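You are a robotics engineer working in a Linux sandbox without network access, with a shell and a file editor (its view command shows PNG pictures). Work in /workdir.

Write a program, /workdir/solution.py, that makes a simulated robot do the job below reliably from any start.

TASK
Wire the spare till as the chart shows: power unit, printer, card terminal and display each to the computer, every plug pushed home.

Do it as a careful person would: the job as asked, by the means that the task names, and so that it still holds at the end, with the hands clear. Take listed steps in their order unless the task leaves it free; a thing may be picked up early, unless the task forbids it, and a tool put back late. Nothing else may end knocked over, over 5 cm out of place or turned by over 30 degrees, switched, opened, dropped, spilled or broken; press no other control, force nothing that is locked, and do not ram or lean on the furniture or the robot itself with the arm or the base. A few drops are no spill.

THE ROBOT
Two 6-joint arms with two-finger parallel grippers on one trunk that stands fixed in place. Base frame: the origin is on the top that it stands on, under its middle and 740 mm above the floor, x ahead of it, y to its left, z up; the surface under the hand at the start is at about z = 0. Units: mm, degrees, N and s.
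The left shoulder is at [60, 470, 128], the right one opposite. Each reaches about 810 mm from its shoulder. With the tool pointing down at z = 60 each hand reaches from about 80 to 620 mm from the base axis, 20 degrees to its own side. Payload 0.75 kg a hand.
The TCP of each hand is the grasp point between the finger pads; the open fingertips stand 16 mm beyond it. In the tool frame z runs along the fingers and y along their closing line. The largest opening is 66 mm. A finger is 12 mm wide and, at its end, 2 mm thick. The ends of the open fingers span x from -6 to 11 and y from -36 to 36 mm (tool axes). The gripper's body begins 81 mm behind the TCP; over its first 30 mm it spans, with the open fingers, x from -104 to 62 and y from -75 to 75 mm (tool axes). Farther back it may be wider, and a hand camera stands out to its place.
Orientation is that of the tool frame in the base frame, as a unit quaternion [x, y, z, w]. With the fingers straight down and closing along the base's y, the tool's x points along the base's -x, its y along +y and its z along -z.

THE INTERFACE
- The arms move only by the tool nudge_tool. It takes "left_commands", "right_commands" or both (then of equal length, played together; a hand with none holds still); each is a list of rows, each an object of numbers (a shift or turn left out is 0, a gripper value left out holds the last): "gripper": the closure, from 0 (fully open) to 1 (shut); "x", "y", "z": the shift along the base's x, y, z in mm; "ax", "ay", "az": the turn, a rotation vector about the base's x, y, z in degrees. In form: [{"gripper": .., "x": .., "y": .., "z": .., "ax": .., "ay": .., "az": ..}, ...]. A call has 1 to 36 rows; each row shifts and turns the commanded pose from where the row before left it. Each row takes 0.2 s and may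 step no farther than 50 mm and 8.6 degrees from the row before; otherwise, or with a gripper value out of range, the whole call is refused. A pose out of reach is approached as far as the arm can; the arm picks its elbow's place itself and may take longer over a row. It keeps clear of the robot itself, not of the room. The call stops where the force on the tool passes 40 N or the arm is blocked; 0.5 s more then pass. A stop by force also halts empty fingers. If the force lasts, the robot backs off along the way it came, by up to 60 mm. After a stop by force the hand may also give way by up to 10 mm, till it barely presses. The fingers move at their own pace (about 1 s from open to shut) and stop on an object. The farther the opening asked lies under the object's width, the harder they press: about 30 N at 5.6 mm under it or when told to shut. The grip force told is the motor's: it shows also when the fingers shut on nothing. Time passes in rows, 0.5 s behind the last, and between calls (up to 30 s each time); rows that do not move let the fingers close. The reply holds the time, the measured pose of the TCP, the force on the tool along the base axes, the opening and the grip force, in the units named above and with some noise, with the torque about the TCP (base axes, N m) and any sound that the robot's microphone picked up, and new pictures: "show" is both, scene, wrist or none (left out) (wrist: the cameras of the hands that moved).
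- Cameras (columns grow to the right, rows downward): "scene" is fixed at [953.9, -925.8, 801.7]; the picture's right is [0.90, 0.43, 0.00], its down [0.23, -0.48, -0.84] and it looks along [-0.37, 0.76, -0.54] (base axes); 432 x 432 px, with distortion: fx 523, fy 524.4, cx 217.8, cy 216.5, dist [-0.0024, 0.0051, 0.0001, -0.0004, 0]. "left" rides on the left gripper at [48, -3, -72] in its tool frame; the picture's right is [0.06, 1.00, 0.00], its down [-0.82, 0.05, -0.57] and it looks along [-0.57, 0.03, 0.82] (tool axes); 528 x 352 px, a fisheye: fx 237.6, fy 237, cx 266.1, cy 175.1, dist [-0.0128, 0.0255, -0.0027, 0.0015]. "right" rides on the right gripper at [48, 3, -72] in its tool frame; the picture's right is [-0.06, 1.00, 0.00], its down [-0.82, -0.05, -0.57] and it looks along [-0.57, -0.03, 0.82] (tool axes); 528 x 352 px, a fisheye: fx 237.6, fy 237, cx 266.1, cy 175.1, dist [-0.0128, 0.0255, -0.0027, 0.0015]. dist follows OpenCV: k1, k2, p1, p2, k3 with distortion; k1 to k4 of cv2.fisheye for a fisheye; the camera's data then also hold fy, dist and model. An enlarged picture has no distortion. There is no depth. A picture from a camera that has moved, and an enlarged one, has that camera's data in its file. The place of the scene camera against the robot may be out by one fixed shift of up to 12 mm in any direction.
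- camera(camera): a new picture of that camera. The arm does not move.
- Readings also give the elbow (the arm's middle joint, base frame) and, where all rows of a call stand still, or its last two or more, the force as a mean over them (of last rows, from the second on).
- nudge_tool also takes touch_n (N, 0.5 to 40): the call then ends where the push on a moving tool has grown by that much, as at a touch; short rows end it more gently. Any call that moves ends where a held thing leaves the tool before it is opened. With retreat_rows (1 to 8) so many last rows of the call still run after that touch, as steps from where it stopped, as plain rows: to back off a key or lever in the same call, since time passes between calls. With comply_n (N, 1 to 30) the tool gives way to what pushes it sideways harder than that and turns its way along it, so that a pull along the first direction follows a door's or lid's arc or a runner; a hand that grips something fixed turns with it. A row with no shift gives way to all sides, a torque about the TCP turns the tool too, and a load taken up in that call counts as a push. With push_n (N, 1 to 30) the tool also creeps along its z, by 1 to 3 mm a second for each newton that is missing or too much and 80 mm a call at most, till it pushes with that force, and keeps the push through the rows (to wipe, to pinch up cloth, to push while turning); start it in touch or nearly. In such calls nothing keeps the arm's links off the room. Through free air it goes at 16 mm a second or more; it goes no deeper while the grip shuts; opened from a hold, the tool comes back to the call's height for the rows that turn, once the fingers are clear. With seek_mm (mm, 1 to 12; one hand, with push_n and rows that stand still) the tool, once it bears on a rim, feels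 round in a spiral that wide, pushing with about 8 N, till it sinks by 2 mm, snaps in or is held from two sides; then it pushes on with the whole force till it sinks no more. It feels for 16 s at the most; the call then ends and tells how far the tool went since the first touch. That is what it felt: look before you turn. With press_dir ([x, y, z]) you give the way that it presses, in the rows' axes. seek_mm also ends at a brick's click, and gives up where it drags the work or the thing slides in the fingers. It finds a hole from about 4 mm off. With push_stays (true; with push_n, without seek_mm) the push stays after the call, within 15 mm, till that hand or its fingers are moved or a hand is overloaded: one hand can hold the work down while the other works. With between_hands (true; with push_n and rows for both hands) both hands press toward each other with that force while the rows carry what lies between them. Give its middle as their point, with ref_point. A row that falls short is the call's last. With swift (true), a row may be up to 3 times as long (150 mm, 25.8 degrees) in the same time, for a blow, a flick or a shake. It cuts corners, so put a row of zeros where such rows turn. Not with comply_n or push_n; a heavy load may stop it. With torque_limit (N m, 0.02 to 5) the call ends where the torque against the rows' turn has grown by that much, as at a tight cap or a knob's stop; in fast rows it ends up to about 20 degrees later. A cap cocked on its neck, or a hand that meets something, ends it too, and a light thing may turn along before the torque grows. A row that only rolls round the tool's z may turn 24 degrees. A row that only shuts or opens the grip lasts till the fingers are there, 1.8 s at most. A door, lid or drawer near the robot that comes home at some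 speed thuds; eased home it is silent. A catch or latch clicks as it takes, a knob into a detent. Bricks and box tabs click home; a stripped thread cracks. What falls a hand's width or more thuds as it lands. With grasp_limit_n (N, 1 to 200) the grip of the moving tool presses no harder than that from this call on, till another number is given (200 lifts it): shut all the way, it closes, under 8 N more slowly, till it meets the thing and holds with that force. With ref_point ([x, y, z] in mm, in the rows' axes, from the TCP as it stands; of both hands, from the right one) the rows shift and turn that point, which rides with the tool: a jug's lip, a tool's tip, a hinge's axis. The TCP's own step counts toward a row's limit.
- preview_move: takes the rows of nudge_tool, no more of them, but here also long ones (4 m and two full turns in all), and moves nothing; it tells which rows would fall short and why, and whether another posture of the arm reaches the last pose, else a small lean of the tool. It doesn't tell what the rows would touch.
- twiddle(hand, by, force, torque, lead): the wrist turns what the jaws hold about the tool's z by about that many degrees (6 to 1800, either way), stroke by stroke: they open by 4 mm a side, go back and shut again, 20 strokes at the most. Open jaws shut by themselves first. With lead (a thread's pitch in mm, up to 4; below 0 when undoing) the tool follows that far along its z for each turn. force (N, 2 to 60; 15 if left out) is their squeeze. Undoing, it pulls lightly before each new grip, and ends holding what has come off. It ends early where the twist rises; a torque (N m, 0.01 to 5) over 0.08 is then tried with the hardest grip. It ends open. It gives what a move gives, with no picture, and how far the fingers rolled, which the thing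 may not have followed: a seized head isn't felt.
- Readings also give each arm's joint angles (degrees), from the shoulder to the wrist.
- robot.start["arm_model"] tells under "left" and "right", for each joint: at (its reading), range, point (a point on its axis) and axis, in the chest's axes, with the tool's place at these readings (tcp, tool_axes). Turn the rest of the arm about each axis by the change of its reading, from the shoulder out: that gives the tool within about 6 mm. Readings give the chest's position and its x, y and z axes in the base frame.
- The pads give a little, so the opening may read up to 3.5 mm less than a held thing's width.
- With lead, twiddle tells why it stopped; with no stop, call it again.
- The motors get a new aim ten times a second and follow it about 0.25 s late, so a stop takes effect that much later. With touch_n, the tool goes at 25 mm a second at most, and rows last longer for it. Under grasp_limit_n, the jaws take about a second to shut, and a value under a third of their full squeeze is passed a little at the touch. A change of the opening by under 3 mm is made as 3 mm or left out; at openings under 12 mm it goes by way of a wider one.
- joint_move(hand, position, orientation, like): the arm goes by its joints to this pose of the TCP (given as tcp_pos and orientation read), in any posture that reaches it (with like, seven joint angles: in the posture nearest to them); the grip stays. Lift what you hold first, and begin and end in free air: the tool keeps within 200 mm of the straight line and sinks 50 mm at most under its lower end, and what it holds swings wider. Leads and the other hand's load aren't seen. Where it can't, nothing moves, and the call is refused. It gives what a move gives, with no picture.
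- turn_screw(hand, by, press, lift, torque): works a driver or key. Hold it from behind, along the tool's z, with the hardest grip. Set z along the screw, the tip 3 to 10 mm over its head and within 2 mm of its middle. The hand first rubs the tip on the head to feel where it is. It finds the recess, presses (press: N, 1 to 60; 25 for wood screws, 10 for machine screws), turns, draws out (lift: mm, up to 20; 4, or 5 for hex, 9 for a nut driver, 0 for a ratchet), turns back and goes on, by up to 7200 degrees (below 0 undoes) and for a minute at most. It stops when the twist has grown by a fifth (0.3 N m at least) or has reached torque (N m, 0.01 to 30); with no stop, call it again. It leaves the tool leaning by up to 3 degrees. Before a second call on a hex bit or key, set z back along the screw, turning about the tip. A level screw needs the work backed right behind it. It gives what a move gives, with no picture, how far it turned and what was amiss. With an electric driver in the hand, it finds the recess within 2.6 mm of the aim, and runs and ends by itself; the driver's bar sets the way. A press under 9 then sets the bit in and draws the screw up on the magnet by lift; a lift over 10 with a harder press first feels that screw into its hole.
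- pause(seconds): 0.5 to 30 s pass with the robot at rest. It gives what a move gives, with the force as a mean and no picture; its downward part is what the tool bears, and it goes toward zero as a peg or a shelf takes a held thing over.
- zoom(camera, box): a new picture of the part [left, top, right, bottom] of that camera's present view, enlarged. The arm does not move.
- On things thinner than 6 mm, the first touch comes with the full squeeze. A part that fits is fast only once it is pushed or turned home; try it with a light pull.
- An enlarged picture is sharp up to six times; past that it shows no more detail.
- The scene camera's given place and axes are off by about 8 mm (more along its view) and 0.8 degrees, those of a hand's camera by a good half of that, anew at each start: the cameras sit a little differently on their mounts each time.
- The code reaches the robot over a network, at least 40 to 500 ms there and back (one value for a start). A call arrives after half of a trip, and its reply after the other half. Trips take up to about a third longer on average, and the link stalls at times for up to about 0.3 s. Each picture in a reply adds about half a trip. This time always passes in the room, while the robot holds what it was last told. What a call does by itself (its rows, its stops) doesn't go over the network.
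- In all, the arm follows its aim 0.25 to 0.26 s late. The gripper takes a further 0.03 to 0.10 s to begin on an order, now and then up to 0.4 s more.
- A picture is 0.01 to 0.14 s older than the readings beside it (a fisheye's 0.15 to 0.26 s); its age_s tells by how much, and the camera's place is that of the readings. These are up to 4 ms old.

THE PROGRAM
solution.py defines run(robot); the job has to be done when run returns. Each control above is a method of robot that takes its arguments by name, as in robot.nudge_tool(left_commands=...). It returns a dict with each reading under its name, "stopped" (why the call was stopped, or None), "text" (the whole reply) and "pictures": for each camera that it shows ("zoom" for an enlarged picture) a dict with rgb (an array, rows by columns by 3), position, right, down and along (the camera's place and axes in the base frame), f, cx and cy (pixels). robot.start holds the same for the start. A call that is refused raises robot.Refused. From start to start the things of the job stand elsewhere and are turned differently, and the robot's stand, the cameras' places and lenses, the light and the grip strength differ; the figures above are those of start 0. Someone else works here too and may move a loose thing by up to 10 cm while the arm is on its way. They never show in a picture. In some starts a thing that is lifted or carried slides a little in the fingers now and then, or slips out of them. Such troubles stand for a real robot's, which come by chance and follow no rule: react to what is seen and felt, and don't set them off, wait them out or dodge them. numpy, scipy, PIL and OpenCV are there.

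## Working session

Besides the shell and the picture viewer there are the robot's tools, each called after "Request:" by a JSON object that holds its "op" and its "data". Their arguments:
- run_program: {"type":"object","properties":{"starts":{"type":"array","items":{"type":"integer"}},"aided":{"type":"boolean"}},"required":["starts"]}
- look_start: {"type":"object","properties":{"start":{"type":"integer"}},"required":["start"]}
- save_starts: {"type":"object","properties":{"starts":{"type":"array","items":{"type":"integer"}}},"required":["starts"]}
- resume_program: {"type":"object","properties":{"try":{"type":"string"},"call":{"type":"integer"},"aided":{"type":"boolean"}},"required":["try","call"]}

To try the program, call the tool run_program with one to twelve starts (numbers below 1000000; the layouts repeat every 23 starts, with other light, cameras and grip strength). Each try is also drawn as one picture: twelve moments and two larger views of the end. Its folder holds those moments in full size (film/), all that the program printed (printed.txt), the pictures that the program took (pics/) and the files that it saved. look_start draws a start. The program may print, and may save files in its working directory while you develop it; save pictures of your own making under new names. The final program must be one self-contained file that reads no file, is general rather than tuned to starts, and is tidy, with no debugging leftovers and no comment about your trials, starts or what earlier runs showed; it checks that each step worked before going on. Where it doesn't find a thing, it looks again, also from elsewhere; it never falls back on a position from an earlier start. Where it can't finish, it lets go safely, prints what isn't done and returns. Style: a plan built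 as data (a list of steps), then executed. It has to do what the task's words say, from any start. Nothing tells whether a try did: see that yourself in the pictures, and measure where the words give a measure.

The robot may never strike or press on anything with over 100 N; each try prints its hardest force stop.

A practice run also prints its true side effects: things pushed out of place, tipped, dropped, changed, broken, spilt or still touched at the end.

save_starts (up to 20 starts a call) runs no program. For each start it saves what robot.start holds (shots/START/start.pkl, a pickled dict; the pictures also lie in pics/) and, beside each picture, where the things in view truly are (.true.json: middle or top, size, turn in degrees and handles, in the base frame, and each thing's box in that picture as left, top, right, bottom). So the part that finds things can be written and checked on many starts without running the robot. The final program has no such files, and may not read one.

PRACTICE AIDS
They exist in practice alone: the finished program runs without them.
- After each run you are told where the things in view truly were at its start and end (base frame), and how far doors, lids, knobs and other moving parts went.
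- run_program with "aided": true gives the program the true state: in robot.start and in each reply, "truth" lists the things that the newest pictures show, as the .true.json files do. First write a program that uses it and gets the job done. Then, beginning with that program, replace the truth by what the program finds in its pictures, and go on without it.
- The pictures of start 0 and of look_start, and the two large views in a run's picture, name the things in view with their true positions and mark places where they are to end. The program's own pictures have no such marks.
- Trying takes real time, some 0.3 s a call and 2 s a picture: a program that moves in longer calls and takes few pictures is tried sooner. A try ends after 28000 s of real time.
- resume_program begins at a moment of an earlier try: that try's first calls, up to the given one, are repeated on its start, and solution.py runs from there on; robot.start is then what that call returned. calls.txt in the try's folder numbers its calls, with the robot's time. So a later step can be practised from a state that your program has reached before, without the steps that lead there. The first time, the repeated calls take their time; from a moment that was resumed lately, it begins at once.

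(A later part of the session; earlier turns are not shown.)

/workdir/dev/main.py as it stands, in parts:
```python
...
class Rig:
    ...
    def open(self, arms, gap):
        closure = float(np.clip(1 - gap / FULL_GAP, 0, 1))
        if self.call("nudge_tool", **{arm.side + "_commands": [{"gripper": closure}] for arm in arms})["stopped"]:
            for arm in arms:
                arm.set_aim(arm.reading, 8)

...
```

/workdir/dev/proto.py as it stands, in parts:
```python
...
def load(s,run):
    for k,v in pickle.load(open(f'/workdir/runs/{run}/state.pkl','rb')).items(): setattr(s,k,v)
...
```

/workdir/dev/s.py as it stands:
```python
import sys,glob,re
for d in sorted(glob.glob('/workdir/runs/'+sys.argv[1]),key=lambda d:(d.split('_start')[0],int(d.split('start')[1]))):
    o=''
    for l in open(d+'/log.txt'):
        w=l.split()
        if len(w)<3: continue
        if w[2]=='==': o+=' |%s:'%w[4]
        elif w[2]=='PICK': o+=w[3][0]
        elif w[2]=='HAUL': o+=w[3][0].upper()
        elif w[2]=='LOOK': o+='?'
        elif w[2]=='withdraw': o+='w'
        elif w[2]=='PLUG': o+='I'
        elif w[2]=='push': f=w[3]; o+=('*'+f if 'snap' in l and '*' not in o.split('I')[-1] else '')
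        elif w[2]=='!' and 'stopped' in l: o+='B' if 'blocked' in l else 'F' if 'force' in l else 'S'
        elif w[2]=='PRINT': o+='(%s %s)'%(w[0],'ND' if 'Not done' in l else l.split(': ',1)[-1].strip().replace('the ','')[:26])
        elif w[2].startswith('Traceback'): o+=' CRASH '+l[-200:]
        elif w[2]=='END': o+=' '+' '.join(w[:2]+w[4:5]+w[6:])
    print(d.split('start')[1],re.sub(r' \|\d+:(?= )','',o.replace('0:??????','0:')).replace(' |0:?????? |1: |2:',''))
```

Request:
{"op": "run_program", "data": {"starts": [202,203,204,205,206,207,208,209,210,211,212,213], "aided": true}}

```text
start 202: the program ran to its end; ended at 1277 s after 899 calls; force stops 0; side effects: none; picture: runs/046_start202/film.png
truly, at the start (base frame, mm): red lead middle [502.0, 93.0, 3.0]; red plug middle [552.0, -36.0, 6.0], turned -169.0 degrees; red plug middle [501.0, -34.0, 6.0], turned -165.0 degrees; blue lead middle [514.0, 161.0, 4.0]; blue plug middle [596.0, 58.0, 6.0], turned -150.0 degrees; blue plug middle [554.0, 34.0, 6.0], turned -152.0 degrees; yellow lead middle [458.0, -282.0, 3.0]; yellow plug middle [501.0, -161.0, 6.0], turned -20.0 degrees; yellow plug middle [456.0, -145.0, 6.0], turned -20.0 degrees; green lead middle [614.0, -260.0, 3.0]; green plug middle [640.0, -130.0, 6.0], turned -1.0 degrees; green plug middle [592.0, -129.0, 6.0], turned -1.0 degrees; wiring chart middle [146.0, -140.0, 210.0], turned 94.0 degrees
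truly, at the end (base frame, mm): red lead middle [557.0, -245.0, 18.0]; red plug middle [441.0, -360.0, 36.0], turned 90.0 degrees; red plug middle [441.0, -128.0, 36.0], turned 90.0 degrees; blue lead middle [564.0, -161.0, 14.0]; blue plug middle [441.0, -245.0, 36.0], turned 90.0 degrees; blue plug middle [441.0, -76.0, 35.0], turned 90.0 degrees; yellow lead middle [563.0, 67.0, 16.0]; yellow plug middle [439.0, 130.0, 36.0], turned 89.0 degrees; yellow plug middle [439.0, -24.0, 36.0], turned 89.0 degrees; green lead middle [559.0, 139.0, 16.0]; green plug middle [441.0, 250.0, 35.0], turned 89.0 degrees; green plug middle [441.0, 28.0, 35.0], turned 90.0 degrees

start 203: the program ran to its end; ended at 1425 s after 1035 calls; force stops 0; side effects: none; picture: runs/046_start203/film.png
truly, at the start (base frame, mm): red lead middle [504.0, 2.0, 3.0]; red plug middle [531.0, -128.0, 6.0], turned -179.0 degrees; red plug middle [483.0, -129.0, 6.0], turned -179.0 degrees; blue lead middle [626.0, -25.0, 3.0]; blue plug middle [644.0, -156.0, 6.0], turned 177.0 degrees; blue plug middle [596.0, -154.0, 6.0], turned 177.0 degrees; yellow lead middle [479.0, -373.0, 3.0]; yellow plug middle [525.0, -250.0, 6.0], turned -15.0 degrees; yellow plug middle [479.0, -237.0, 6.0], turned -15.0 degrees; green lead middle [602.0, -451.0, 3.0]; green plug middle [611.0, -319.0, 6.0], turned 7.0 degrees; green plug middle [563.0, -324.0, 6.0], turned 7.0 degrees; wiring chart middle [191.0, -36.0, 210.0], turned 95.0 degrees
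truly, at the end (base frame, mm): red lead middle [557.0, -343.0, 18.0]; red plug middle [440.0, -460.0, 36.0], turned 90.0 degrees; red plug middle [440.0, -228.0, 36.0], turned 90.0 degrees; blue lead middle [564.0, -262.0, 16.0]; blue plug middle [441.0, -345.0, 36.0], turned 90.0 degrees; blue plug middle [441.0, -176.0, 35.0], turned 90.0 degrees; yellow lead middle [565.0, -40.0, 17.0]; yellow plug middle [439.0, 30.0, 36.0], turned 89.0 degrees; yellow plug middle [439.0, -124.0, 36.0], turned 91.0 degrees; green lead middle [559.0, 39.0, 18.0]; green plug middle [441.0, 150.0, 36.0], turned 90.0 degrees; green plug middle [441.0, -72.0, 36.0], turned 89.0 degrees

start 204: the program ran to its end; ended at 1442 s after 927 calls; force stops 0; side effects: none; picture: runs/046_start204/film.png
truly, at the start (base frame, mm): red lead middle [462.0, 139.0, 3.0]; red plug middle [508.0, 20.0, 6.0], turned -162.0 degrees; red plug middle [463.0, 5.0, 6.0], turned -162.0 degrees; blue lead middle [515.0, 24.0, 3.0]; blue plug middle [518.0, -108.0, 6.0], turned 171.0 degrees; blue plug middle [470.0, -100.0, 6.0], turned 171.0 degrees; yellow lead middle [458.0, -353.0, 3.0]; yellow plug middle [507.0, -236.0, 6.0], turned -25.0 degrees; yellow plug middle [463.0, -215.0, 6.0], turned -25.0 degrees; green lead middle [635.0, -311.0, 3.0]; green plug middle [621.0, -180.0, 6.0], turned 16.0 degrees; green plug middle [575.0, -193.0, 6.0], turned 16.0 degrees; wiring chart middle [83.0, -176.0, 210.0], turned 39.0 degrees
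truly, at the end (base frame, mm): red lead middle [556.0, -300.0, 17.0]; red plug middle [440.0, -410.0, 35.0], turned 91.0 degrees; red plug middle [440.0, -178.0, 36.0], turned 90.0 degrees; blue lead middle [564.0, -213.0, 17.0]; blue plug middle [441.0, -295.0, 36.0], turned 91.0 degrees; blue plug middle [441.0, -126.0, 36.0], turned 90.0 degrees; yellow lead middle [564.0, 17.0, 16.0]; yellow plug middle [439.0, 80.0, 36.0], turned 89.0 degrees; yellow plug middle [439.0, -74.0, 36.0], turned 91.0 degrees; green lead middle [559.0, 90.0, 18.0]; green plug middle [441.0, 200.0, 36.0], turned 90.0 degrees; green plug middle [441.0, -22.0, 36.0], turned 90.0 degrees

start 205: the program ran to its end; ended at 84 s after 60 calls; force stops 0; side effects: none; picture: runs/046_start205/film.png
truly, at the start (base frame, mm): red lead middle [554.0, 326.0, 3.0]; red plug middle [522.0, 198.0, 6.0], turned 156.0 degrees; red plug middle [478.0, 218.0, 6.0], turned 156.0 degrees; blue lead middle [652.0, 174.0, 2.0]; blue plug middle [631.0, 43.0, 6.0], turned 160.0 degrees; blue plug middle [586.0, 60.0, 6.0], turned 160.0 degrees; yellow lead middle [469.0, -161.0, 3.0]; yellow plug middle [503.0, -31.0, 6.0], turned -5.0 degrees; yellow plug middle [456.0, -27.0, 6.0], turned -5.0 degrees; green lead middle [618.0, -192.0, 3.0]; green plug middle [642.0, -62.0, 6.0], turned 0.0 degrees; green plug middle [594.0, -62.0, 6.0], turned 0.0 degrees; wiring chart middle [213.0, 13.0, 210.0], turned 94.0 degrees
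truly, at the end (base frame, mm): red lead middle [554.0, 326.0, 3.0]; red plug middle [522.0, 198.0, 6.0], turned 156.0 degrees; red plug middle [478.0, 218.0, 6.0], turned 156.0 degrees; blue lead middle [652.0, 174.0, 2.0]; blue plug middle [631.0, 43.0, 6.0], turned 160.0 degrees; blue plug middle [586.0, 60.0, 6.0], turned 160.0 degrees; yellow lead middle [469.0, -161.0, 3.0]; yellow plug middle [503.0, -31.0, 6.0], turned -5.0 degrees; yellow plug middle [456.0, -27.0, 6.0], turned -5.0 degrees; green lead middle [618.0, -192.0, 3.0]; green plug middle [642.0, -62.0, 6.0], turned 0.0 degrees; green plug middle [594.0, -62.0, 6.0], turned 0.0 degrees

start 206: the program ran to its end; ended at 1343 s after 931 calls; force stops 0; side effects: none; picture: runs/046_start206/film.png
truly, at the start (base frame, mm): red lead middle [468.0, 124.0, 3.0]; red plug middle [509.0, -1.0, 6.0], turned -171.0 degrees; red plug middle [461.0, -9.0, 6.0], turned -171.0 degrees; blue lead middle [586.0, 157.0, 3.0]; blue plug middle [617.0, 28.0, 6.0], turned -177.0 degrees; blue plug middle [569.0, 26.0, 6.0], turned -177.0 degrees; yellow lead middle [465.0, -325.0, 3.0]; yellow plug middle [520.0, -208.0, 6.0], turned -25.0 degrees; yellow plug middle [476.0, -188.0, 6.0], turned -25.0 degrees; green lead middle [582.0, -241.0, 3.0]; green plug middle [614.0, -113.0, 6.0], turned -3.0 degrees; green plug middle [566.0, -110.0, 6.0], turned -3.0 degrees; wiring chart middle [158.0, -108.0, 210.0], turned 98.0 degrees
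truly, at the end (base frame, mm): red lead middle [557.0, -245.0, 17.0]; red plug middle [440.0, -360.0, 36.0], turned 90.0 degrees; red plug middle [441.0, -128.0, 35.0], turned 90.0 degrees; blue lead middle [564.0, -160.0, 16.0]; blue plug middle [441.0, -245.0, 36.0], turned 90.0 degrees; blue plug middle [441.0, -76.0, 36.0], turned 89.0 degrees; yellow lead middle [564.0, 65.0, 17.0]; yellow plug middle [439.0, 130.0, 36.0], turned 90.0 degrees; yellow plug middle [439.0, -24.0, 36.0], turned 90.0 degrees; green lead middle [559.0, 140.0, 18.0]; green plug middle [441.0, 250.0, 36.0], turned 90.0 degrees; green plug middle [441.0, 28.0, 36.0], turned 90.0 degrees

start 207: the program ran to its end; ended at 1442 s after 983 calls; force stops 4, the hardest at 49 N; side effects: none; picture: runs/046_start207/film.png
truly, at the start (base frame, mm): red lead middle [473.0, 280.0, 3.0]; red plug middle [504.0, 152.0, 6.0], turned -177.0 degrees; red plug middle [456.0, 149.0, 6.0], turned -177.0 degrees; blue lead middle [555.0, 243.0, 3.0]; blue plug middle [614.0, 124.0, 6.0], turned -164.0 degrees; blue plug middle [567.0, 111.0, 6.0], turned -164.0 degrees; yellow lead middle [526.0, -241.0, 3.0]; yellow plug middle [531.0, -108.0, 6.0], turned 8.0 degrees; yellow plug middle [484.0, -114.0, 6.0], turned 8.0 degrees; green lead middle [575.0, -120.0, 3.0]; green plug middle [563.0, 11.0, 6.0], turned 13.0 degrees; green plug middle [517.0, 0.0, 6.0], turned 13.0 degrees; wiring chart middle [169.0, -50.0, 210.0], turned 86.0 degrees
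truly, at the end (base frame, mm): red lead middle [557.0, -194.0, 16.0]; red plug middle [441.0, -310.0, 36.0], turned 91.0 degrees; red plug middle [440.0, -78.0, 36.0], turned 90.0 degrees; blue lead middle [565.0, -113.0, 17.0]; blue plug middle [441.0, -195.0, 36.0], turned 91.0 degrees; blue plug middle [442.0, -26.0, 36.0], turned 90.0 degrees; yellow lead middle [565.0, 102.0, 16.0]; yellow plug middle [439.0, 180.0, 36.0], turned 90.0 degrees; yellow plug middle [439.0, 26.0, 36.0], turned 90.0 degrees; green lead middle [559.0, 192.0, 18.0]; green plug middle [441.0, 300.0, 36.0], turned 90.0 degrees; green plug middle [441.0, 78.0, 36.0], turned 90.0 degrees

start 208: the program ran to its end; ended at 1825 s after 1124 calls; force stops 1, the hardest at 40 N; side effects: none; picture: runs/046_start208/film.png
truly, at the start (base frame, mm): red lead middle [459.0, 217.0, 3.0]; red plug middle [515.0, 109.0, 6.0], turned -147.0 degrees; red plug middle [475.0, 82.0, 6.0], turned -147.0 degrees; blue lead middle [642.0, 111.0, 3.0]; blue plug middle [617.0, -18.0, 6.0], turned 158.0 degrees; blue plug middle [572.0, -1.0, 6.0], turned 158.0 degrees; yellow lead middle [554.0, -330.0, 4.0]; yellow plug middle [526.0, -197.0, 6.0], turned 20.0 degrees; yellow plug middle [483.0, -219.0, 6.0], turned 20.0 degrees; green lead middle [586.0, -346.0, 3.0]; green plug middle [626.0, -220.0, 6.0], turned -7.0 degrees; green plug middle [579.0, -215.0, 6.0], turned -5.0 degrees; wiring chart middle [150.0, 80.0, 210.0], turned 92.0 degrees
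truly, at the end (base frame, mm): red lead middle [529.0, -238.0, 19.0]; red plug middle [441.0, -128.0, 35.0], turned 90.0 degrees; red plug middle [441.0, -360.0, 36.0], turned 90.0 degrees; blue lead middle [563.0, -168.0, 14.0]; blue plug middle [441.0, -245.0, 36.0], turned 90.0 degrees; blue plug middle [441.0, -76.0, 36.0], turned 90.0 degrees; yellow lead middle [566.0, 52.0, 17.0]; yellow plug middle [439.0, 130.0, 36.0], turned 89.0 degrees; yellow plug middle [440.0, -24.0, 36.0], turned 90.0 degrees; green lead middle [559.0, 139.0, 18.0]; green plug middle [441.0, 250.0, 36.0], turned 89.0 degrees; green plug middle [441.0, 28.0, 36.0], turned 90.0 degrees

start 209: the program ran to its end; ended at 1471 s after 911 calls; force stops 0; side effects: none; picture: runs/046_start209/film.png
truly, at the start (base frame, mm): red lead middle [548.0, 146.0, 4.0]; red plug middle [523.0, 16.0, 6.0], turned 158.0 degrees; red plug middle [478.0, 34.0, 6.0], turned 159.0 degrees; blue lead middle [562.0, 225.0, 3.0]; blue plug middle [639.0, 128.0, 6.0], turned -163.0 degrees; blue plug middle [584.0, 84.0, 6.0], turned -160.0 degrees; yellow lead middle [461.0, -224.0, 3.0]; yellow plug middle [515.0, -111.0, 6.0], turned -30.0 degrees; yellow plug middle [474.0, -88.0, 6.0], turned -30.0 degrees; green lead middle [571.0, -316.0, 3.0]; green plug middle [610.0, -189.0, 6.0], turned -6.0 degrees; green plug middle [562.0, -184.0, 6.0], turned -6.0 degrees; wiring chart middle [142.0, -141.0, 210.0], turned 89.0 degrees
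truly, at the end (base frame, mm): red lead middle [557.0, -243.0, 16.0]; red plug middle [441.0, -360.0, 36.0], turned 91.0 degrees; red plug middle [440.0, -128.0, 36.0], turned 90.0 degrees; blue lead middle [564.0, -161.0, 17.0]; blue plug middle [441.0, -246.0, 36.0], turned 89.0 degrees; blue plug middle [441.0, -76.0, 36.0], turned 90.0 degrees; yellow lead middle [564.0, 65.0, 16.0]; yellow plug middle [439.0, 130.0, 36.0], turned 89.0 degrees; yellow plug middle [439.0, -24.0, 36.0], turned 91.0 degrees; green lead middle [559.0, 139.0, 18.0]; green plug middle [441.0, 250.0, 36.0], turned 90.0 degrees; green plug middle [442.0, 28.0, 36.0], turned 90.0 degrees

start 210: the program ran to its end; ended at 1692 s after 1040 calls; force stops 2, the hardest at 40 N; side effects: none; picture: runs/046_start210/film.png
truly, at the start (base frame, mm): red lead middle [459.0, 30.0, 3.0]; red plug middle [511.0, -83.0, 6.0], turned -153.0 degrees; red plug middle [468.0, -105.0, 6.0], turned -153.0 degrees; blue lead middle [600.0, 164.0, 3.0]; blue plug middle [626.0, 34.0, 6.0], turned -179.0 degrees; blue plug middle [578.0, 33.0, 6.0], turned -179.0 degrees; yellow lead middle [475.0, -337.0, 4.0]; yellow plug middle [498.0, -207.0, 6.0], turned -5.0 degrees; yellow plug middle [452.0, -205.0, 6.0], turned 0.0 degrees; green lead middle [545.0, -327.0, 4.0]; green plug middle [619.0, -219.0, 6.0], turned -26.0 degrees; green plug middle [578.0, -198.0, 6.0], turned -19.0 degrees; wiring chart middle [173.0, -184.0, 210.0], turned 77.0 degrees
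truly, at the end (base frame, mm): red lead middle [556.0, -302.0, 17.0]; red plug middle [440.0, -410.0, 36.0], turned 90.0 degrees; red plug middle [440.0, -178.0, 35.0], turned 90.0 degrees; blue lead middle [564.0, -210.0, 16.0]; blue plug middle [441.0, -295.0, 35.0], turned 90.0 degrees; blue plug middle [441.0, -126.0, 36.0], turned 90.0 degrees; yellow lead middle [566.0, 2.0, 16.0]; yellow plug middle [439.0, 79.0, 36.0], turned 89.0 degrees; yellow plug middle [439.0, -74.0, 36.0], turned 91.0 degrees; green lead middle [559.0, 88.0, 19.0]; green plug middle [441.0, 200.0, 36.0], turned 90.0 degrees; green plug middle [441.0, -22.0, 37.0], turned 89.0 degrees

start 211: the program ran to its end; ended at 1611 s after 886 calls; force stops 1, the hardest at 40 N; side effects: none; picture: runs/046_start211/film.png
truly, at the start (base frame, mm): red lead middle [465.0, 234.0, 3.0]; red plug middle [519.0, 116.0, 6.0], turned -160.0 degrees; red plug middle [474.0, 100.0, 6.0], turned -160.0 degrees; blue lead middle [564.0, 105.0, 3.0]; blue plug middle [623.0, -11.0, 6.0], turned -159.0 degrees; blue plug middle [578.0, -28.0, 6.0], turned -159.0 degrees; yellow lead middle [470.0, -319.0, 3.0]; yellow plug middle [535.0, -208.0, 6.0], turned -29.0 degrees; yellow plug middle [494.0, -184.0, 6.0], turned -29.0 degrees; green lead middle [616.0, -306.0, 3.0]; green plug middle [636.0, -176.0, 6.0], turned 2.0 degrees; green plug middle [588.0, -177.0, 6.0], turned 2.0 degrees; wiring chart middle [127.0, -69.0, 210.0], turned 92.0 degrees
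truly, at the end (base frame, mm): red lead middle [557.0, -248.0, 17.0]; red plug middle [440.0, -360.0, 35.0], turned 90.0 degrees; red plug middle [440.0, -128.0, 36.0], turned 90.0 degrees; blue lead middle [564.0, -169.0, 14.0]; blue plug middle [441.0, -245.0, 36.0], turned 90.0 degrees; blue plug middle [441.0, -76.0, 35.0], turned 88.0 degrees; yellow lead middle [565.0, 62.0, 16.0]; yellow plug middle [439.0, 129.0, 36.0], turned 88.0 degrees; yellow plug middle [440.0, -24.0, 36.0], turned 90.0 degrees; green lead middle [559.0, 140.0, 19.0]; green plug middle [441.0, 250.0, 36.0], turned 90.0 degrees; green plug middle [441.0, 28.0, 37.0], turned 90.0 degrees

start 212: the program ran to its end; ended at 1522 s after 975 calls; force stops 3, the hardest at 40 N; side effects: none; picture: runs/046_start212/film.png
truly, at the start (base frame, mm): red lead middle [483.0, 240.0, 3.0]; red plug middle [512.0, 111.0, 6.0], turned -178.0 degrees; red plug middle [464.0, 109.0, 6.0], turned -178.0 degrees; blue lead middle [596.0, 166.0, 3.0]; blue plug middle [619.0, 36.0, 6.0], turned 180.0 degrees; blue plug middle [571.0, 36.0, 6.0], turned 180.0 degrees; yellow lead middle [457.0, -311.0, 3.0]; yellow plug middle [502.0, -194.0, 6.0], turned -25.0 degrees; yellow plug middle [459.0, -173.0, 6.0], turned -25.0 degrees; green lead middle [578.0, -170.0, 3.0]; green plug middle [559.0, -39.0, 6.0], turned 19.0 degrees; green plug middle [514.0, -55.0, 6.0], turned 19.0 degrees; wiring chart middle [176.0, -150.0, 210.0], turned 84.0 degrees
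truly, at the end (base frame, mm): red lead middle [557.0, -245.0, 17.0]; red plug middle [440.0, -360.0, 36.0], turned 90.0 degrees; red plug middle [441.0, -128.0, 36.0], turned 89.0 degrees; blue lead middle [564.0, -162.0, 16.0]; blue plug middle [441.0, -245.0, 36.0], turned 90.0 degrees; blue plug middle [441.0, -76.0, 36.0], turned 90.0 degrees; yellow lead middle [564.0, 67.0, 17.0]; yellow plug middle [439.0, 130.0, 36.0], turned 90.0 degrees; yellow plug middle [440.0, -24.0, 36.0], turned 90.0 degrees; green lead middle [559.0, 140.0, 18.0]; green plug middle [441.0, 250.0, 36.0], turned 90.0 degrees; green plug middle [441.0, 28.0, 36.0], turned 90.0 degrees

start 213: the program ran to its end; ended at 1391 s after 875 calls; force stops 0; side effects: none; picture: runs/046_start213/film.png
truly, at the start (base frame, mm): red lead middle [465.0, 224.0, 3.0]; red plug middle [478.0, 93.0, 6.0], turned 175.0 degrees; red plug middle [430.0, 97.0, 6.0], turned 175.0 degrees; blue lead middle [497.0, 66.0, 3.0]; blue plug middle [452.0, 21.0, 6.0], turned -152.0 degrees; blue plug middle [410.0, -2.0, 6.0], turned -152.0 degrees; yellow lead middle [464.0, -264.0, 3.0]; yellow plug middle [454.0, -131.0, 6.0], turned 15.0 degrees; yellow plug middle [408.0, -142.0, 6.0], turned 14.0 degrees; green lead middle [422.0, -360.0, 4.0]; green plug middle [470.0, -242.0, 6.0], turned -1.0 degrees; green plug middle [402.0, -221.0, 6.0], turned 0.0 degrees; wiring chart middle [140.0, -137.0, 210.0], turned 96.0 degrees
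truly, at the end (base frame, mm): red lead middle [507.0, -244.0, 17.0]; red plug middle [390.0, -360.0, 36.0], turned 90.0 degrees; red plug middle [390.0, -128.0, 36.0], turned 90.0 degrees; blue lead middle [472.0, -222.0, 17.0]; blue plug middle [391.0, -245.0, 36.0], turned 91.0 degrees; blue plug middle [391.0, -76.0, 36.0], turned 90.0 degrees; yellow lead middle [515.0, 54.0, 16.0]; yellow plug middle [389.0, 130.0, 36.0], turned 90.0 degrees; yellow plug middle [389.0, -24.0, 36.0], turned 91.0 degrees; green lead middle [509.0, 140.0, 18.0]; green plug middle [391.0, 250.0, 36.0], turned 90.0 degrees; green plug middle [391.0, 28.0, 36.0], turned 91.0 degrees
```

```bash
cd /workdir/dev; python s.py '046*'; tail -30 ../runs/046_start205/log.txt | cut -c1-1500
```

```text
202  |4:RL |5:RL |6:LR |7:rI*16.00rI*12.00 |8:LR |9:rI*16.00rI*16.00 |10:???L |11:lI*20.00lrI*8.00 |12:??L |13:lI*20.00lI*20.00 899 t1276 2058 152 filled 8
203  |1:S(72 stopped in row 8 (right ha) |4:RL |5:RL |6:LR |7:rI*12.00rI*16.00 |8:LR |9:rI*12.00rI*16.00 |10:LR |11:rI*12.00lllI*12.00 |12:L |13:lIw*16.00lrI*12.00 1035 t1423 2256 178 filled 8
204  |4:RL |5:RL |6:LR |7:rI*20.00rI*12.00 |8:LR |9:rI*12.00rI*22.50 |10:??L |11:lllI*22.50rrI*22.50 |12:?L |13:llI*16.00rI*20.00 927 t1436 2172 168 filled 8
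205  |0:(30 computer's sockets are not)(60 computer's sockets are not)(60 ND) CRASH  in find_devices target = apply(bench.row, [0, y, SOCKET_Z + LABEL_UP]) File "/workdir/dev/main.py", line 89, in apply if T.ndim == 2: ^^^^^^ AttributeError: 'NoneType' object has no attribute 'ndim'
 60 t84 88 2 filled 0
206  |4:RL |5:RL |6:LR |7:rI*12.00rI*16.00 |8:LR |9:rI*12.00rI*20.00 |10:L |11:lI*16.00lrI*16.00 |12:L |13:llI*16.00lI*12.00 931 t1340 2118 156 filled 8
207  |4:RL |5:RL |6:LR |7:LR |8:rI*22.50rI*16.00 |9:?R |10:rI*20.00rI*16.00 |11:L |12:lIFFFFwwwlI*16.00lI*12.00 |13:L |14:lI*16.00lI*16.00 |20:S(937 stopped in row 5 (right ha)S(953 stopped in row 6 (right ha) 983 t1441 2299 148 filled 8
208  |4:RL |5:??RL |6:LLR |7:rI*12.00rI*16.00 |8:???L(452 cord is not where it was s)???L(481 cord is not where it was s)???L(512 cord is not where it was s)???L(543 cord is not where it was s)(546 ND) |9:lrrI*16.00rI*16.00 |10:L |11:lI*12.00lrIFwrI*16.00 |12:L |13:lI*12.00lI*20.00 1124 t1819 2638 199 filled 8
209  |4:RL |5:RL |6:LR |7:rI*16.00rI*16.00 |8:LR |9:rI*16.00rI*16.00 |10:??L |11:lI*20.00lrI*20.00 |12:?L |13:lI*12.00lI*16.00 911 t1465 2167 153 filled 8
210  |4:RL |5:RL |6:LR |7:rI*16.00rI*16.00 |8:LR |9:rI*8.00rI*20.00 |10:?L |11:lrllI*16.00rrI*20.00 |12:???L |13:lI*16.00lrIwFF*20.50 1040 t1687 2527 178 filled 8
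211  |1:S(69 stopped in row 5 (right ha) |4:RL |5:RL |6:LR |7:rI*16.00rI*12.00 |8:???LR |9:rI*20.00rI*16.00 |10:L |11:rlI*16.00rrI*12.00 |12:L |13:lI*20.00lIF*20.50 886 t1606 2313 152 filled 8
212  |4:RL |5:RL |6:LR |7:rI*16.00rI*12.00 |8:LR |9:rI*12.00rI*16.00 |10:L |11:lISw(648 plug is not in fingers)*22.50lrIFFF |12:L |13:llI*16.00lI*12.00 975 t1517 2318 156 filled 8
213  |4:RL |5:RL |6:LR |7:rI*20.00rI*12.00 |8:LR |9:rI*16.00rI*12.00 |10:??L |11:rrI*20.00lI*12.00 |12:?L |13:lI*16.00lI*20.00 |19:S(845 stopped in row 5 (right ha) 875 t1388 2123 171 filled 8
0 t0 == STEP 0 find the computer
0 t0 CK step
30 t43 PRINT Setback in trying to find the computer: the computer's sockets are not in sight
60 t84 PRINT Setback in trying to find the computer: the computer's sockets are not in sight
60 t84 PRINT Not done
60 t84 == STEP 1 stand the chart clear of the arms
60 t84 CK step
60 t84 == STEP 2 find the other devices
60 t84 CK step
60 t84 Traceback (most recent call last): File "/workdir/dev/dbg.py", line 78, in run if not F.attempt(*plan[STEP]): log('PRINT Not done') ~~~~~~~~~^^^^^^^^^^^^^ File "/workdir/dev/main.py", line 1675, in attempt skill(self, *arguments) ~~~~~^^^^^^^^^^^^^^^^^^ File "/workdir/dev/main.py", line 1818, in find_devices target = apply(bench.row, [0, y, SOCKET_Z + LABEL_UP]) File "/workdir/dev/main.py", line 89, in apply if T.ndim == 2: ^^^^^^ AttributeError: 'NoneType' object has no attribute 'ndim'
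60 t84 END real 88 cpu 2 filled 0
```

```bash
cd /workdir/dev; cat pp.py; cat pics.py | head -40; python - <<'E'
import pickle
V={}
for i in range(4): V.update(pickle.load(open(f'../runs/046_start205/views{i}.pkl','rb')))
print([(n,V[n]['name']) for n in sorted(V)])
E
sed -n 1,200p src/b_vision.py
```

```text
from d import *
ims=[]
for a in sys.argv[3:]:
    run,ns=a.split(':'); D=data(run.replace('_','_start'))
    for x in ns.split(','):
        lo,hi=map(int,(x.split('-')*2)[:2]); N=[n for n in D['views'] if D['views'][n]['name']!='scene']
        ims+=[pic(D,n) for n in ([max(n for n in N if n<=lo)] if lo==hi else [n for n in N if lo<=n<=hi])]
grid(ims,int(sys.argv[1]),'../v/a.png',float(sys.argv[2]))
import sys,glob; from u import *
d=sorted(glob.glob('/workdir/runs/%s*'%sys.argv[1]))[-1]; L=pickle.load(open(d+'/log.pkl','rb')); ims=[]
for i,(n,k,r) in enumerate(L):
  if i:
    for c,p in r['pictures'].items():
        im=p['rgb'].copy(); cv2.putText(im,'%d'%i,(5,25),0,.8,(255,0,255),2); ims.append(im)
if len(sys.argv)>4: ims=eval('ims[%s]'%sys.argv[4])
grid(ims,int(sys.argv[2]),'/workdir/v/a.png',float(sys.argv[3]))
[(16, 'scene'), (18, 'left'), (20, 'left'), (22, 'left'), (25, 'right'), (27, 'right'), (29, 'right'), (46, 'scene'), (48, 'left'), (50, 'left'), (52, 'left'), (55, 'right'), (57, 'right'), (59, 'right')]
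# -------------------------------------------------------------------------------------------- vision

def white_gains(rgb):
    pixels = np.asarray(rgb)[::3, ::3].reshape(-1, 3).astype(float)
    top = pixels.max(1)
    pixels = pixels[(top < 252) & (top > 60) & (pixels.min(1) > 0.6 * top)]
    pixels = pixels[pixels.sum(1) >= np.percentile(pixels.sum(1), 60)]
    return (1 / np.median(pixels / pixels.mean(1, keepdims=True), axis=0)).astype(np.float32)


def colourness(img, colour, relative=True):
    hue, saturation, top = cv2.split(cv2.cvtColor(img, cv2.COLOR_RGB2HSV))
    middle, width = HUES[colour]
    return np.clip((width - np.abs(wrap(hue - middle))) / 8, 0, 1) * saturation * top / (top + 30 if relative else 255)


def closing(img, size):
    return cv2.morphologyEx(img, cv2.MORPH_CLOSE, np.ones((size, size)))


def sample(img, uv, outside=np.nan):
    uv = np.asarray(uv, np.float32)
    count = uv.size // 2
    values = cv2.remap(img, np.resize(uv, (count // 1024 + 1, 1024, 2)), None, cv2.INTER_LINEAR,
                       borderValue=(outside,) * 4)
    return values.reshape(-1, *img.shape[2:])[:count].reshape(uv.shape[:-1] + img.shape[2:])


def camera_pose(picture):
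    axes = np.array([picture["right"], picture["down"], picture["along"]], float).T
    return frame(Rotation.from_matrix(axes), picture["position"])


class View:
    """An undistorted picture, its camera's pose, and the pixels that are known to show nothing of use."""

    def __init__(self, picture, gains, pose):
        self.img = np.minimum(picture["rgb"] * gains, 255 * np.min(gains), dtype=np.float32)  # glare stays white
        self.focal, self.centre = picture["f"], np.array([picture["cx"], picture["cy"]]) - 0.5
        self.pose = pose
        self.hidden = np.zeros(self.img.shape[:2], np.uint8)

    def pixels(self, local):
        return local[..., :2] / np.maximum(local[..., 2:], 1e-3) * self.focal + self.centre

    def project(self, points):
        return self.pixels(apply(inverse(self.pose), points))

    def rays(self, uv):
        xy = (np.asarray(uv, float) - self.centre) / self.focal
        return unit(np.concatenate([xy, np.ones_like(xy[..., :1])], -1)) @ self.pose[:3, :3].T

    def at_height(self, uv, z):
        rays = self.rays(uv)
        return self.pose[:3, 3] + rays * (z - self.pose[2, 3]) / np.minimum(rays[..., 2:], -1e-3)

    def scale_at(self, points):
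        return self.focal / np.maximum(apply(inverse(self.pose), points)[..., 2], 1)

    def cover(self, solids, grow=0):
        """The pixels that convex solids, each given by its corners, cover."""
        mask = np.zeros_like(self.hidden)
        for corners in solids:
            hull = cv2.convexHull(np.clip(self.project(corners), -1e4, 1e4).round().astype(np.int32))
            cv2.fillConvexPoly(mask, hull, 1)
            cv2.polylines(mask, [hull], True, 1, 2 * grow + 1)
        return mask

    def coloured(self, colour):
        return ((colourness(self.img, colour) > 0.24) & (self.hidden == 0)).astype(np.uint8)

    def around(self, point, radius):
        """The part of this view about a point."""
        uv = self.project(point + CORNERS * radius)
        size = np.array(self.img.shape[1::-1])
        u, v = low = np.clip(uv.min(0) - 12, 0, size - 2).astype(int)
        right, bottom = np.clip(uv.max(0) + 12, low + 2, size).astype(int)
        cx, cy = self.centre - low + 0.5
        part = View({"rgb": self.img[v:bottom, u:right], "f": self.focal, "cx": cx, "cy": cy}, 1, self.pose)
        part.hidden = np.ascontiguousarray(self.hidden[v:bottom, u:right])
        return part


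def snap(signal, uv, normal, reach, blur, ridge=False):
    """Moves outline points along their normals to the signal's steepest fall, or to its ridge."""
    step, half = (blur / 4, 12) if ridge else (max(0.5, blur / 2), 4)
    lag = np.arange(-half, half + 1) * step / blur
    kernel = (1 - lag ** 2 if ridge else -lag) * np.exp(-0.5 * lag ** 2)
    kernel = (kernel - kernel.mean()) / kernel.clip(0).sum()
    count = int(np.ceil(reach / step)) + 1 + half
    t = np.arange(-count, count + 1) * step
    profile = sample(signal, uv[:, None] + t[:, None] * normal[:, None])
    response = np.nan_to_num(np.lib.stride_tricks.sliding_window_view(profile, len(kernel), axis=1) @ kernel)
    response = length(response) if response.ndim == 3 else response
    t = t[half:-half]
    k = 1 + np.argmax((response * (1 - 0.4 * (t / t[-1]) ** 2))[:, 1:-1], axis=1)
    a, b, c = (response[np.arange(len(uv)), k + d] for d in (-1, 0, 1))
    offset = t[k] + step * np.clip(0.5 * (c - a) / np.maximum(2 * b - a - c, 1e-9), -1, 1)
    return uv + offset[:, None] * normal, np.where((b >= a) & (b >= c), b, 0)


def fit_outline(view, pose, outline, find, reaches, spread, start=None):
    """Fits a thing's pose to the edges that are found about its outline.

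    Gives the pose and the shares of the visible and of the whole outline that lie on edges.
    """
    x = np.zeros(6) if start is None else untwist(inverse(pose) @ start)
    to_camera = inverse(view.pose) @ pose
    for reach in reaches:
        T = to_camera @ twist(x)
        points, along, outward = outline(inverse(T)[:3, 3])
        uv, ahead, outside = (view.pixels(apply(T, points + d)) for d in (0, 0.1 * along, 0.1 * outward))
        normal = unit(ahead - uv)[:, ::-1] * [1, -1]
        normal *= np.where(np.sum(normal * (outside - uv), 1) < 0, -1, 1)[:, None]
        found, good = find(uv, normal, reach)
        shown = sample(view.hidden, found, 1) == 0
        good &= shown
        if good.sum() < 8:
            return pose, 0.0, 0.0

        def misses(x):
            return np.sum((view.pixels(apply(to_camera @ twist(x), points[good])) - found[good]) * normal[good], 1)

        x = solve(misses, x, spread, max(0.3, reach / 6))
    matched = np.sum(np.abs(misses(x)) < max(0.9, 0.45 * reach))
    return pose @ twist(x), matched / shown.sum(), matched / len(uv)


def edges_of(signal):
    def find(uv, normal, reach):
        found, strength = snap(signal, uv, normal, reach, max(0.8, reach / 8))
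        return found, strength > max(0.04, 0.35 * np.percentile(strength, 75))
    return find


def edge(a, b, outward, count):
    """Points of a straight piece of outline, with its direction and the way out at each."""
    a, b = np.asarray(a, float), np.asarray(b, float)
    t = (np.arange(count)[:, None] + 0.5) / count
    return np.stack([a + t * (b - a), np.tile(unit(b - a), (count, 1)), np.tile(outward, (count, 1))])


def rectangle(half, up, counts):
    w, h = half
    return np.concatenate([piece for s in (-1, 1) for piece in (
        edge([0, 1 - w, up + s * h], [0, w - 1, up + s * h], [0, 0, s], counts[0]),
        edge([0, s * w, up + 0.9 - h], [0, s * w, up + h - 0.9], [0, s, 0], counts[1]))], 1)


def ring(x, radius, count=16):
    a = np.arange(count) * 2 * np.pi / count
    return np.stack([np.full(count, x), radius * np.cos(a), radius * np.sin(a)], 1)


LABEL_OUTLINE = rectangle(LABEL, LABEL_UP, (14, 6))


def rim_outline(colour):
    if colour != "red":
        return rectangle(RIM[colour], 0, (16, 12))
    out = ring(0, 1, 56)
    return np.stack([RIM[colour][0] * out, np.cross([1, 0, 0], out), out])


def plug_solids(colour):
    """Body, strain relief, tip and the start of the cord, each as corners and a rounding."""
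    half, (reach, w, h) = BODY[colour], TIP[colour]
    tip = [ring(half[0] + x, w - less) if colour == "red" else
           lattice([half[0] + x], (less - w, w - less), (less - h, h - less))
           for x, less in ((0, 0), (reach - CHAMFER, 0), (reach, CHAMFER))]
    tail = -half[0] - RELIEF
    return [(CORNERS * (half - ROUNDING), ROUNDING), (np.r_[ring(-half[0], 4.17), ring(tail, 2.93)], 0),
            (np.concatenate(tip), 0), (np.r_[ring(tail, 1.7), ring(tail - 12, 2.2)], 0)]


def plug_outline(colour, eye, parts):
    """The silhouette of a plug's first parts, as seen from the eye."""
    axis = unit(-eye)
    side = unit(np.cross(axis, [0.9, 0.4, 0.01]))

    def seen(points):
        local = (points - eye) @ np.array([side, np.cross(axis, side), axis]).T
        return (length(eye) * local[:, :2] / local[:, 2:]).astype(np.float32)

    hulls = [(corners[cv2.convexHull(seen(corners), returnPoints=False)[:, 0]], rounding)
             for corners, rounding in plug_solids(colour)]
    pieces = []
    for k, (hull, rounding) in enumerate(hulls[:parts]):
        loop = np.r_[hull, hull[:1]]
        run = np.r_[0, np.cumsum(length(np.diff(seen(loop), axis=0)))]
        share, i = np.modf(np.interp(np.arange(0.4, run[-1] - 0.01, 0.8), run, np.arange(len(run))))
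        a, b = loop[i.astype(int)], loop[i.astype(int) + 1]
        outward = unit(np.cross(a - eye, b - eye))
        outward *= np.sign(np.sum(outward * (a - hull.mean(0)), 1, keepdims=True))
        points = a + share[:, None] * (b - a) + rounding * outward
        free = np.ones(len(points), bool)
        for m, (other, grown) in enumerate(hulls):
            tip_behind_body = (k, m) == (0, 2) and eye[0] < BODY[colour][0]
            if m != k and not tip_behind_body:
                polygon = seen(other)
```

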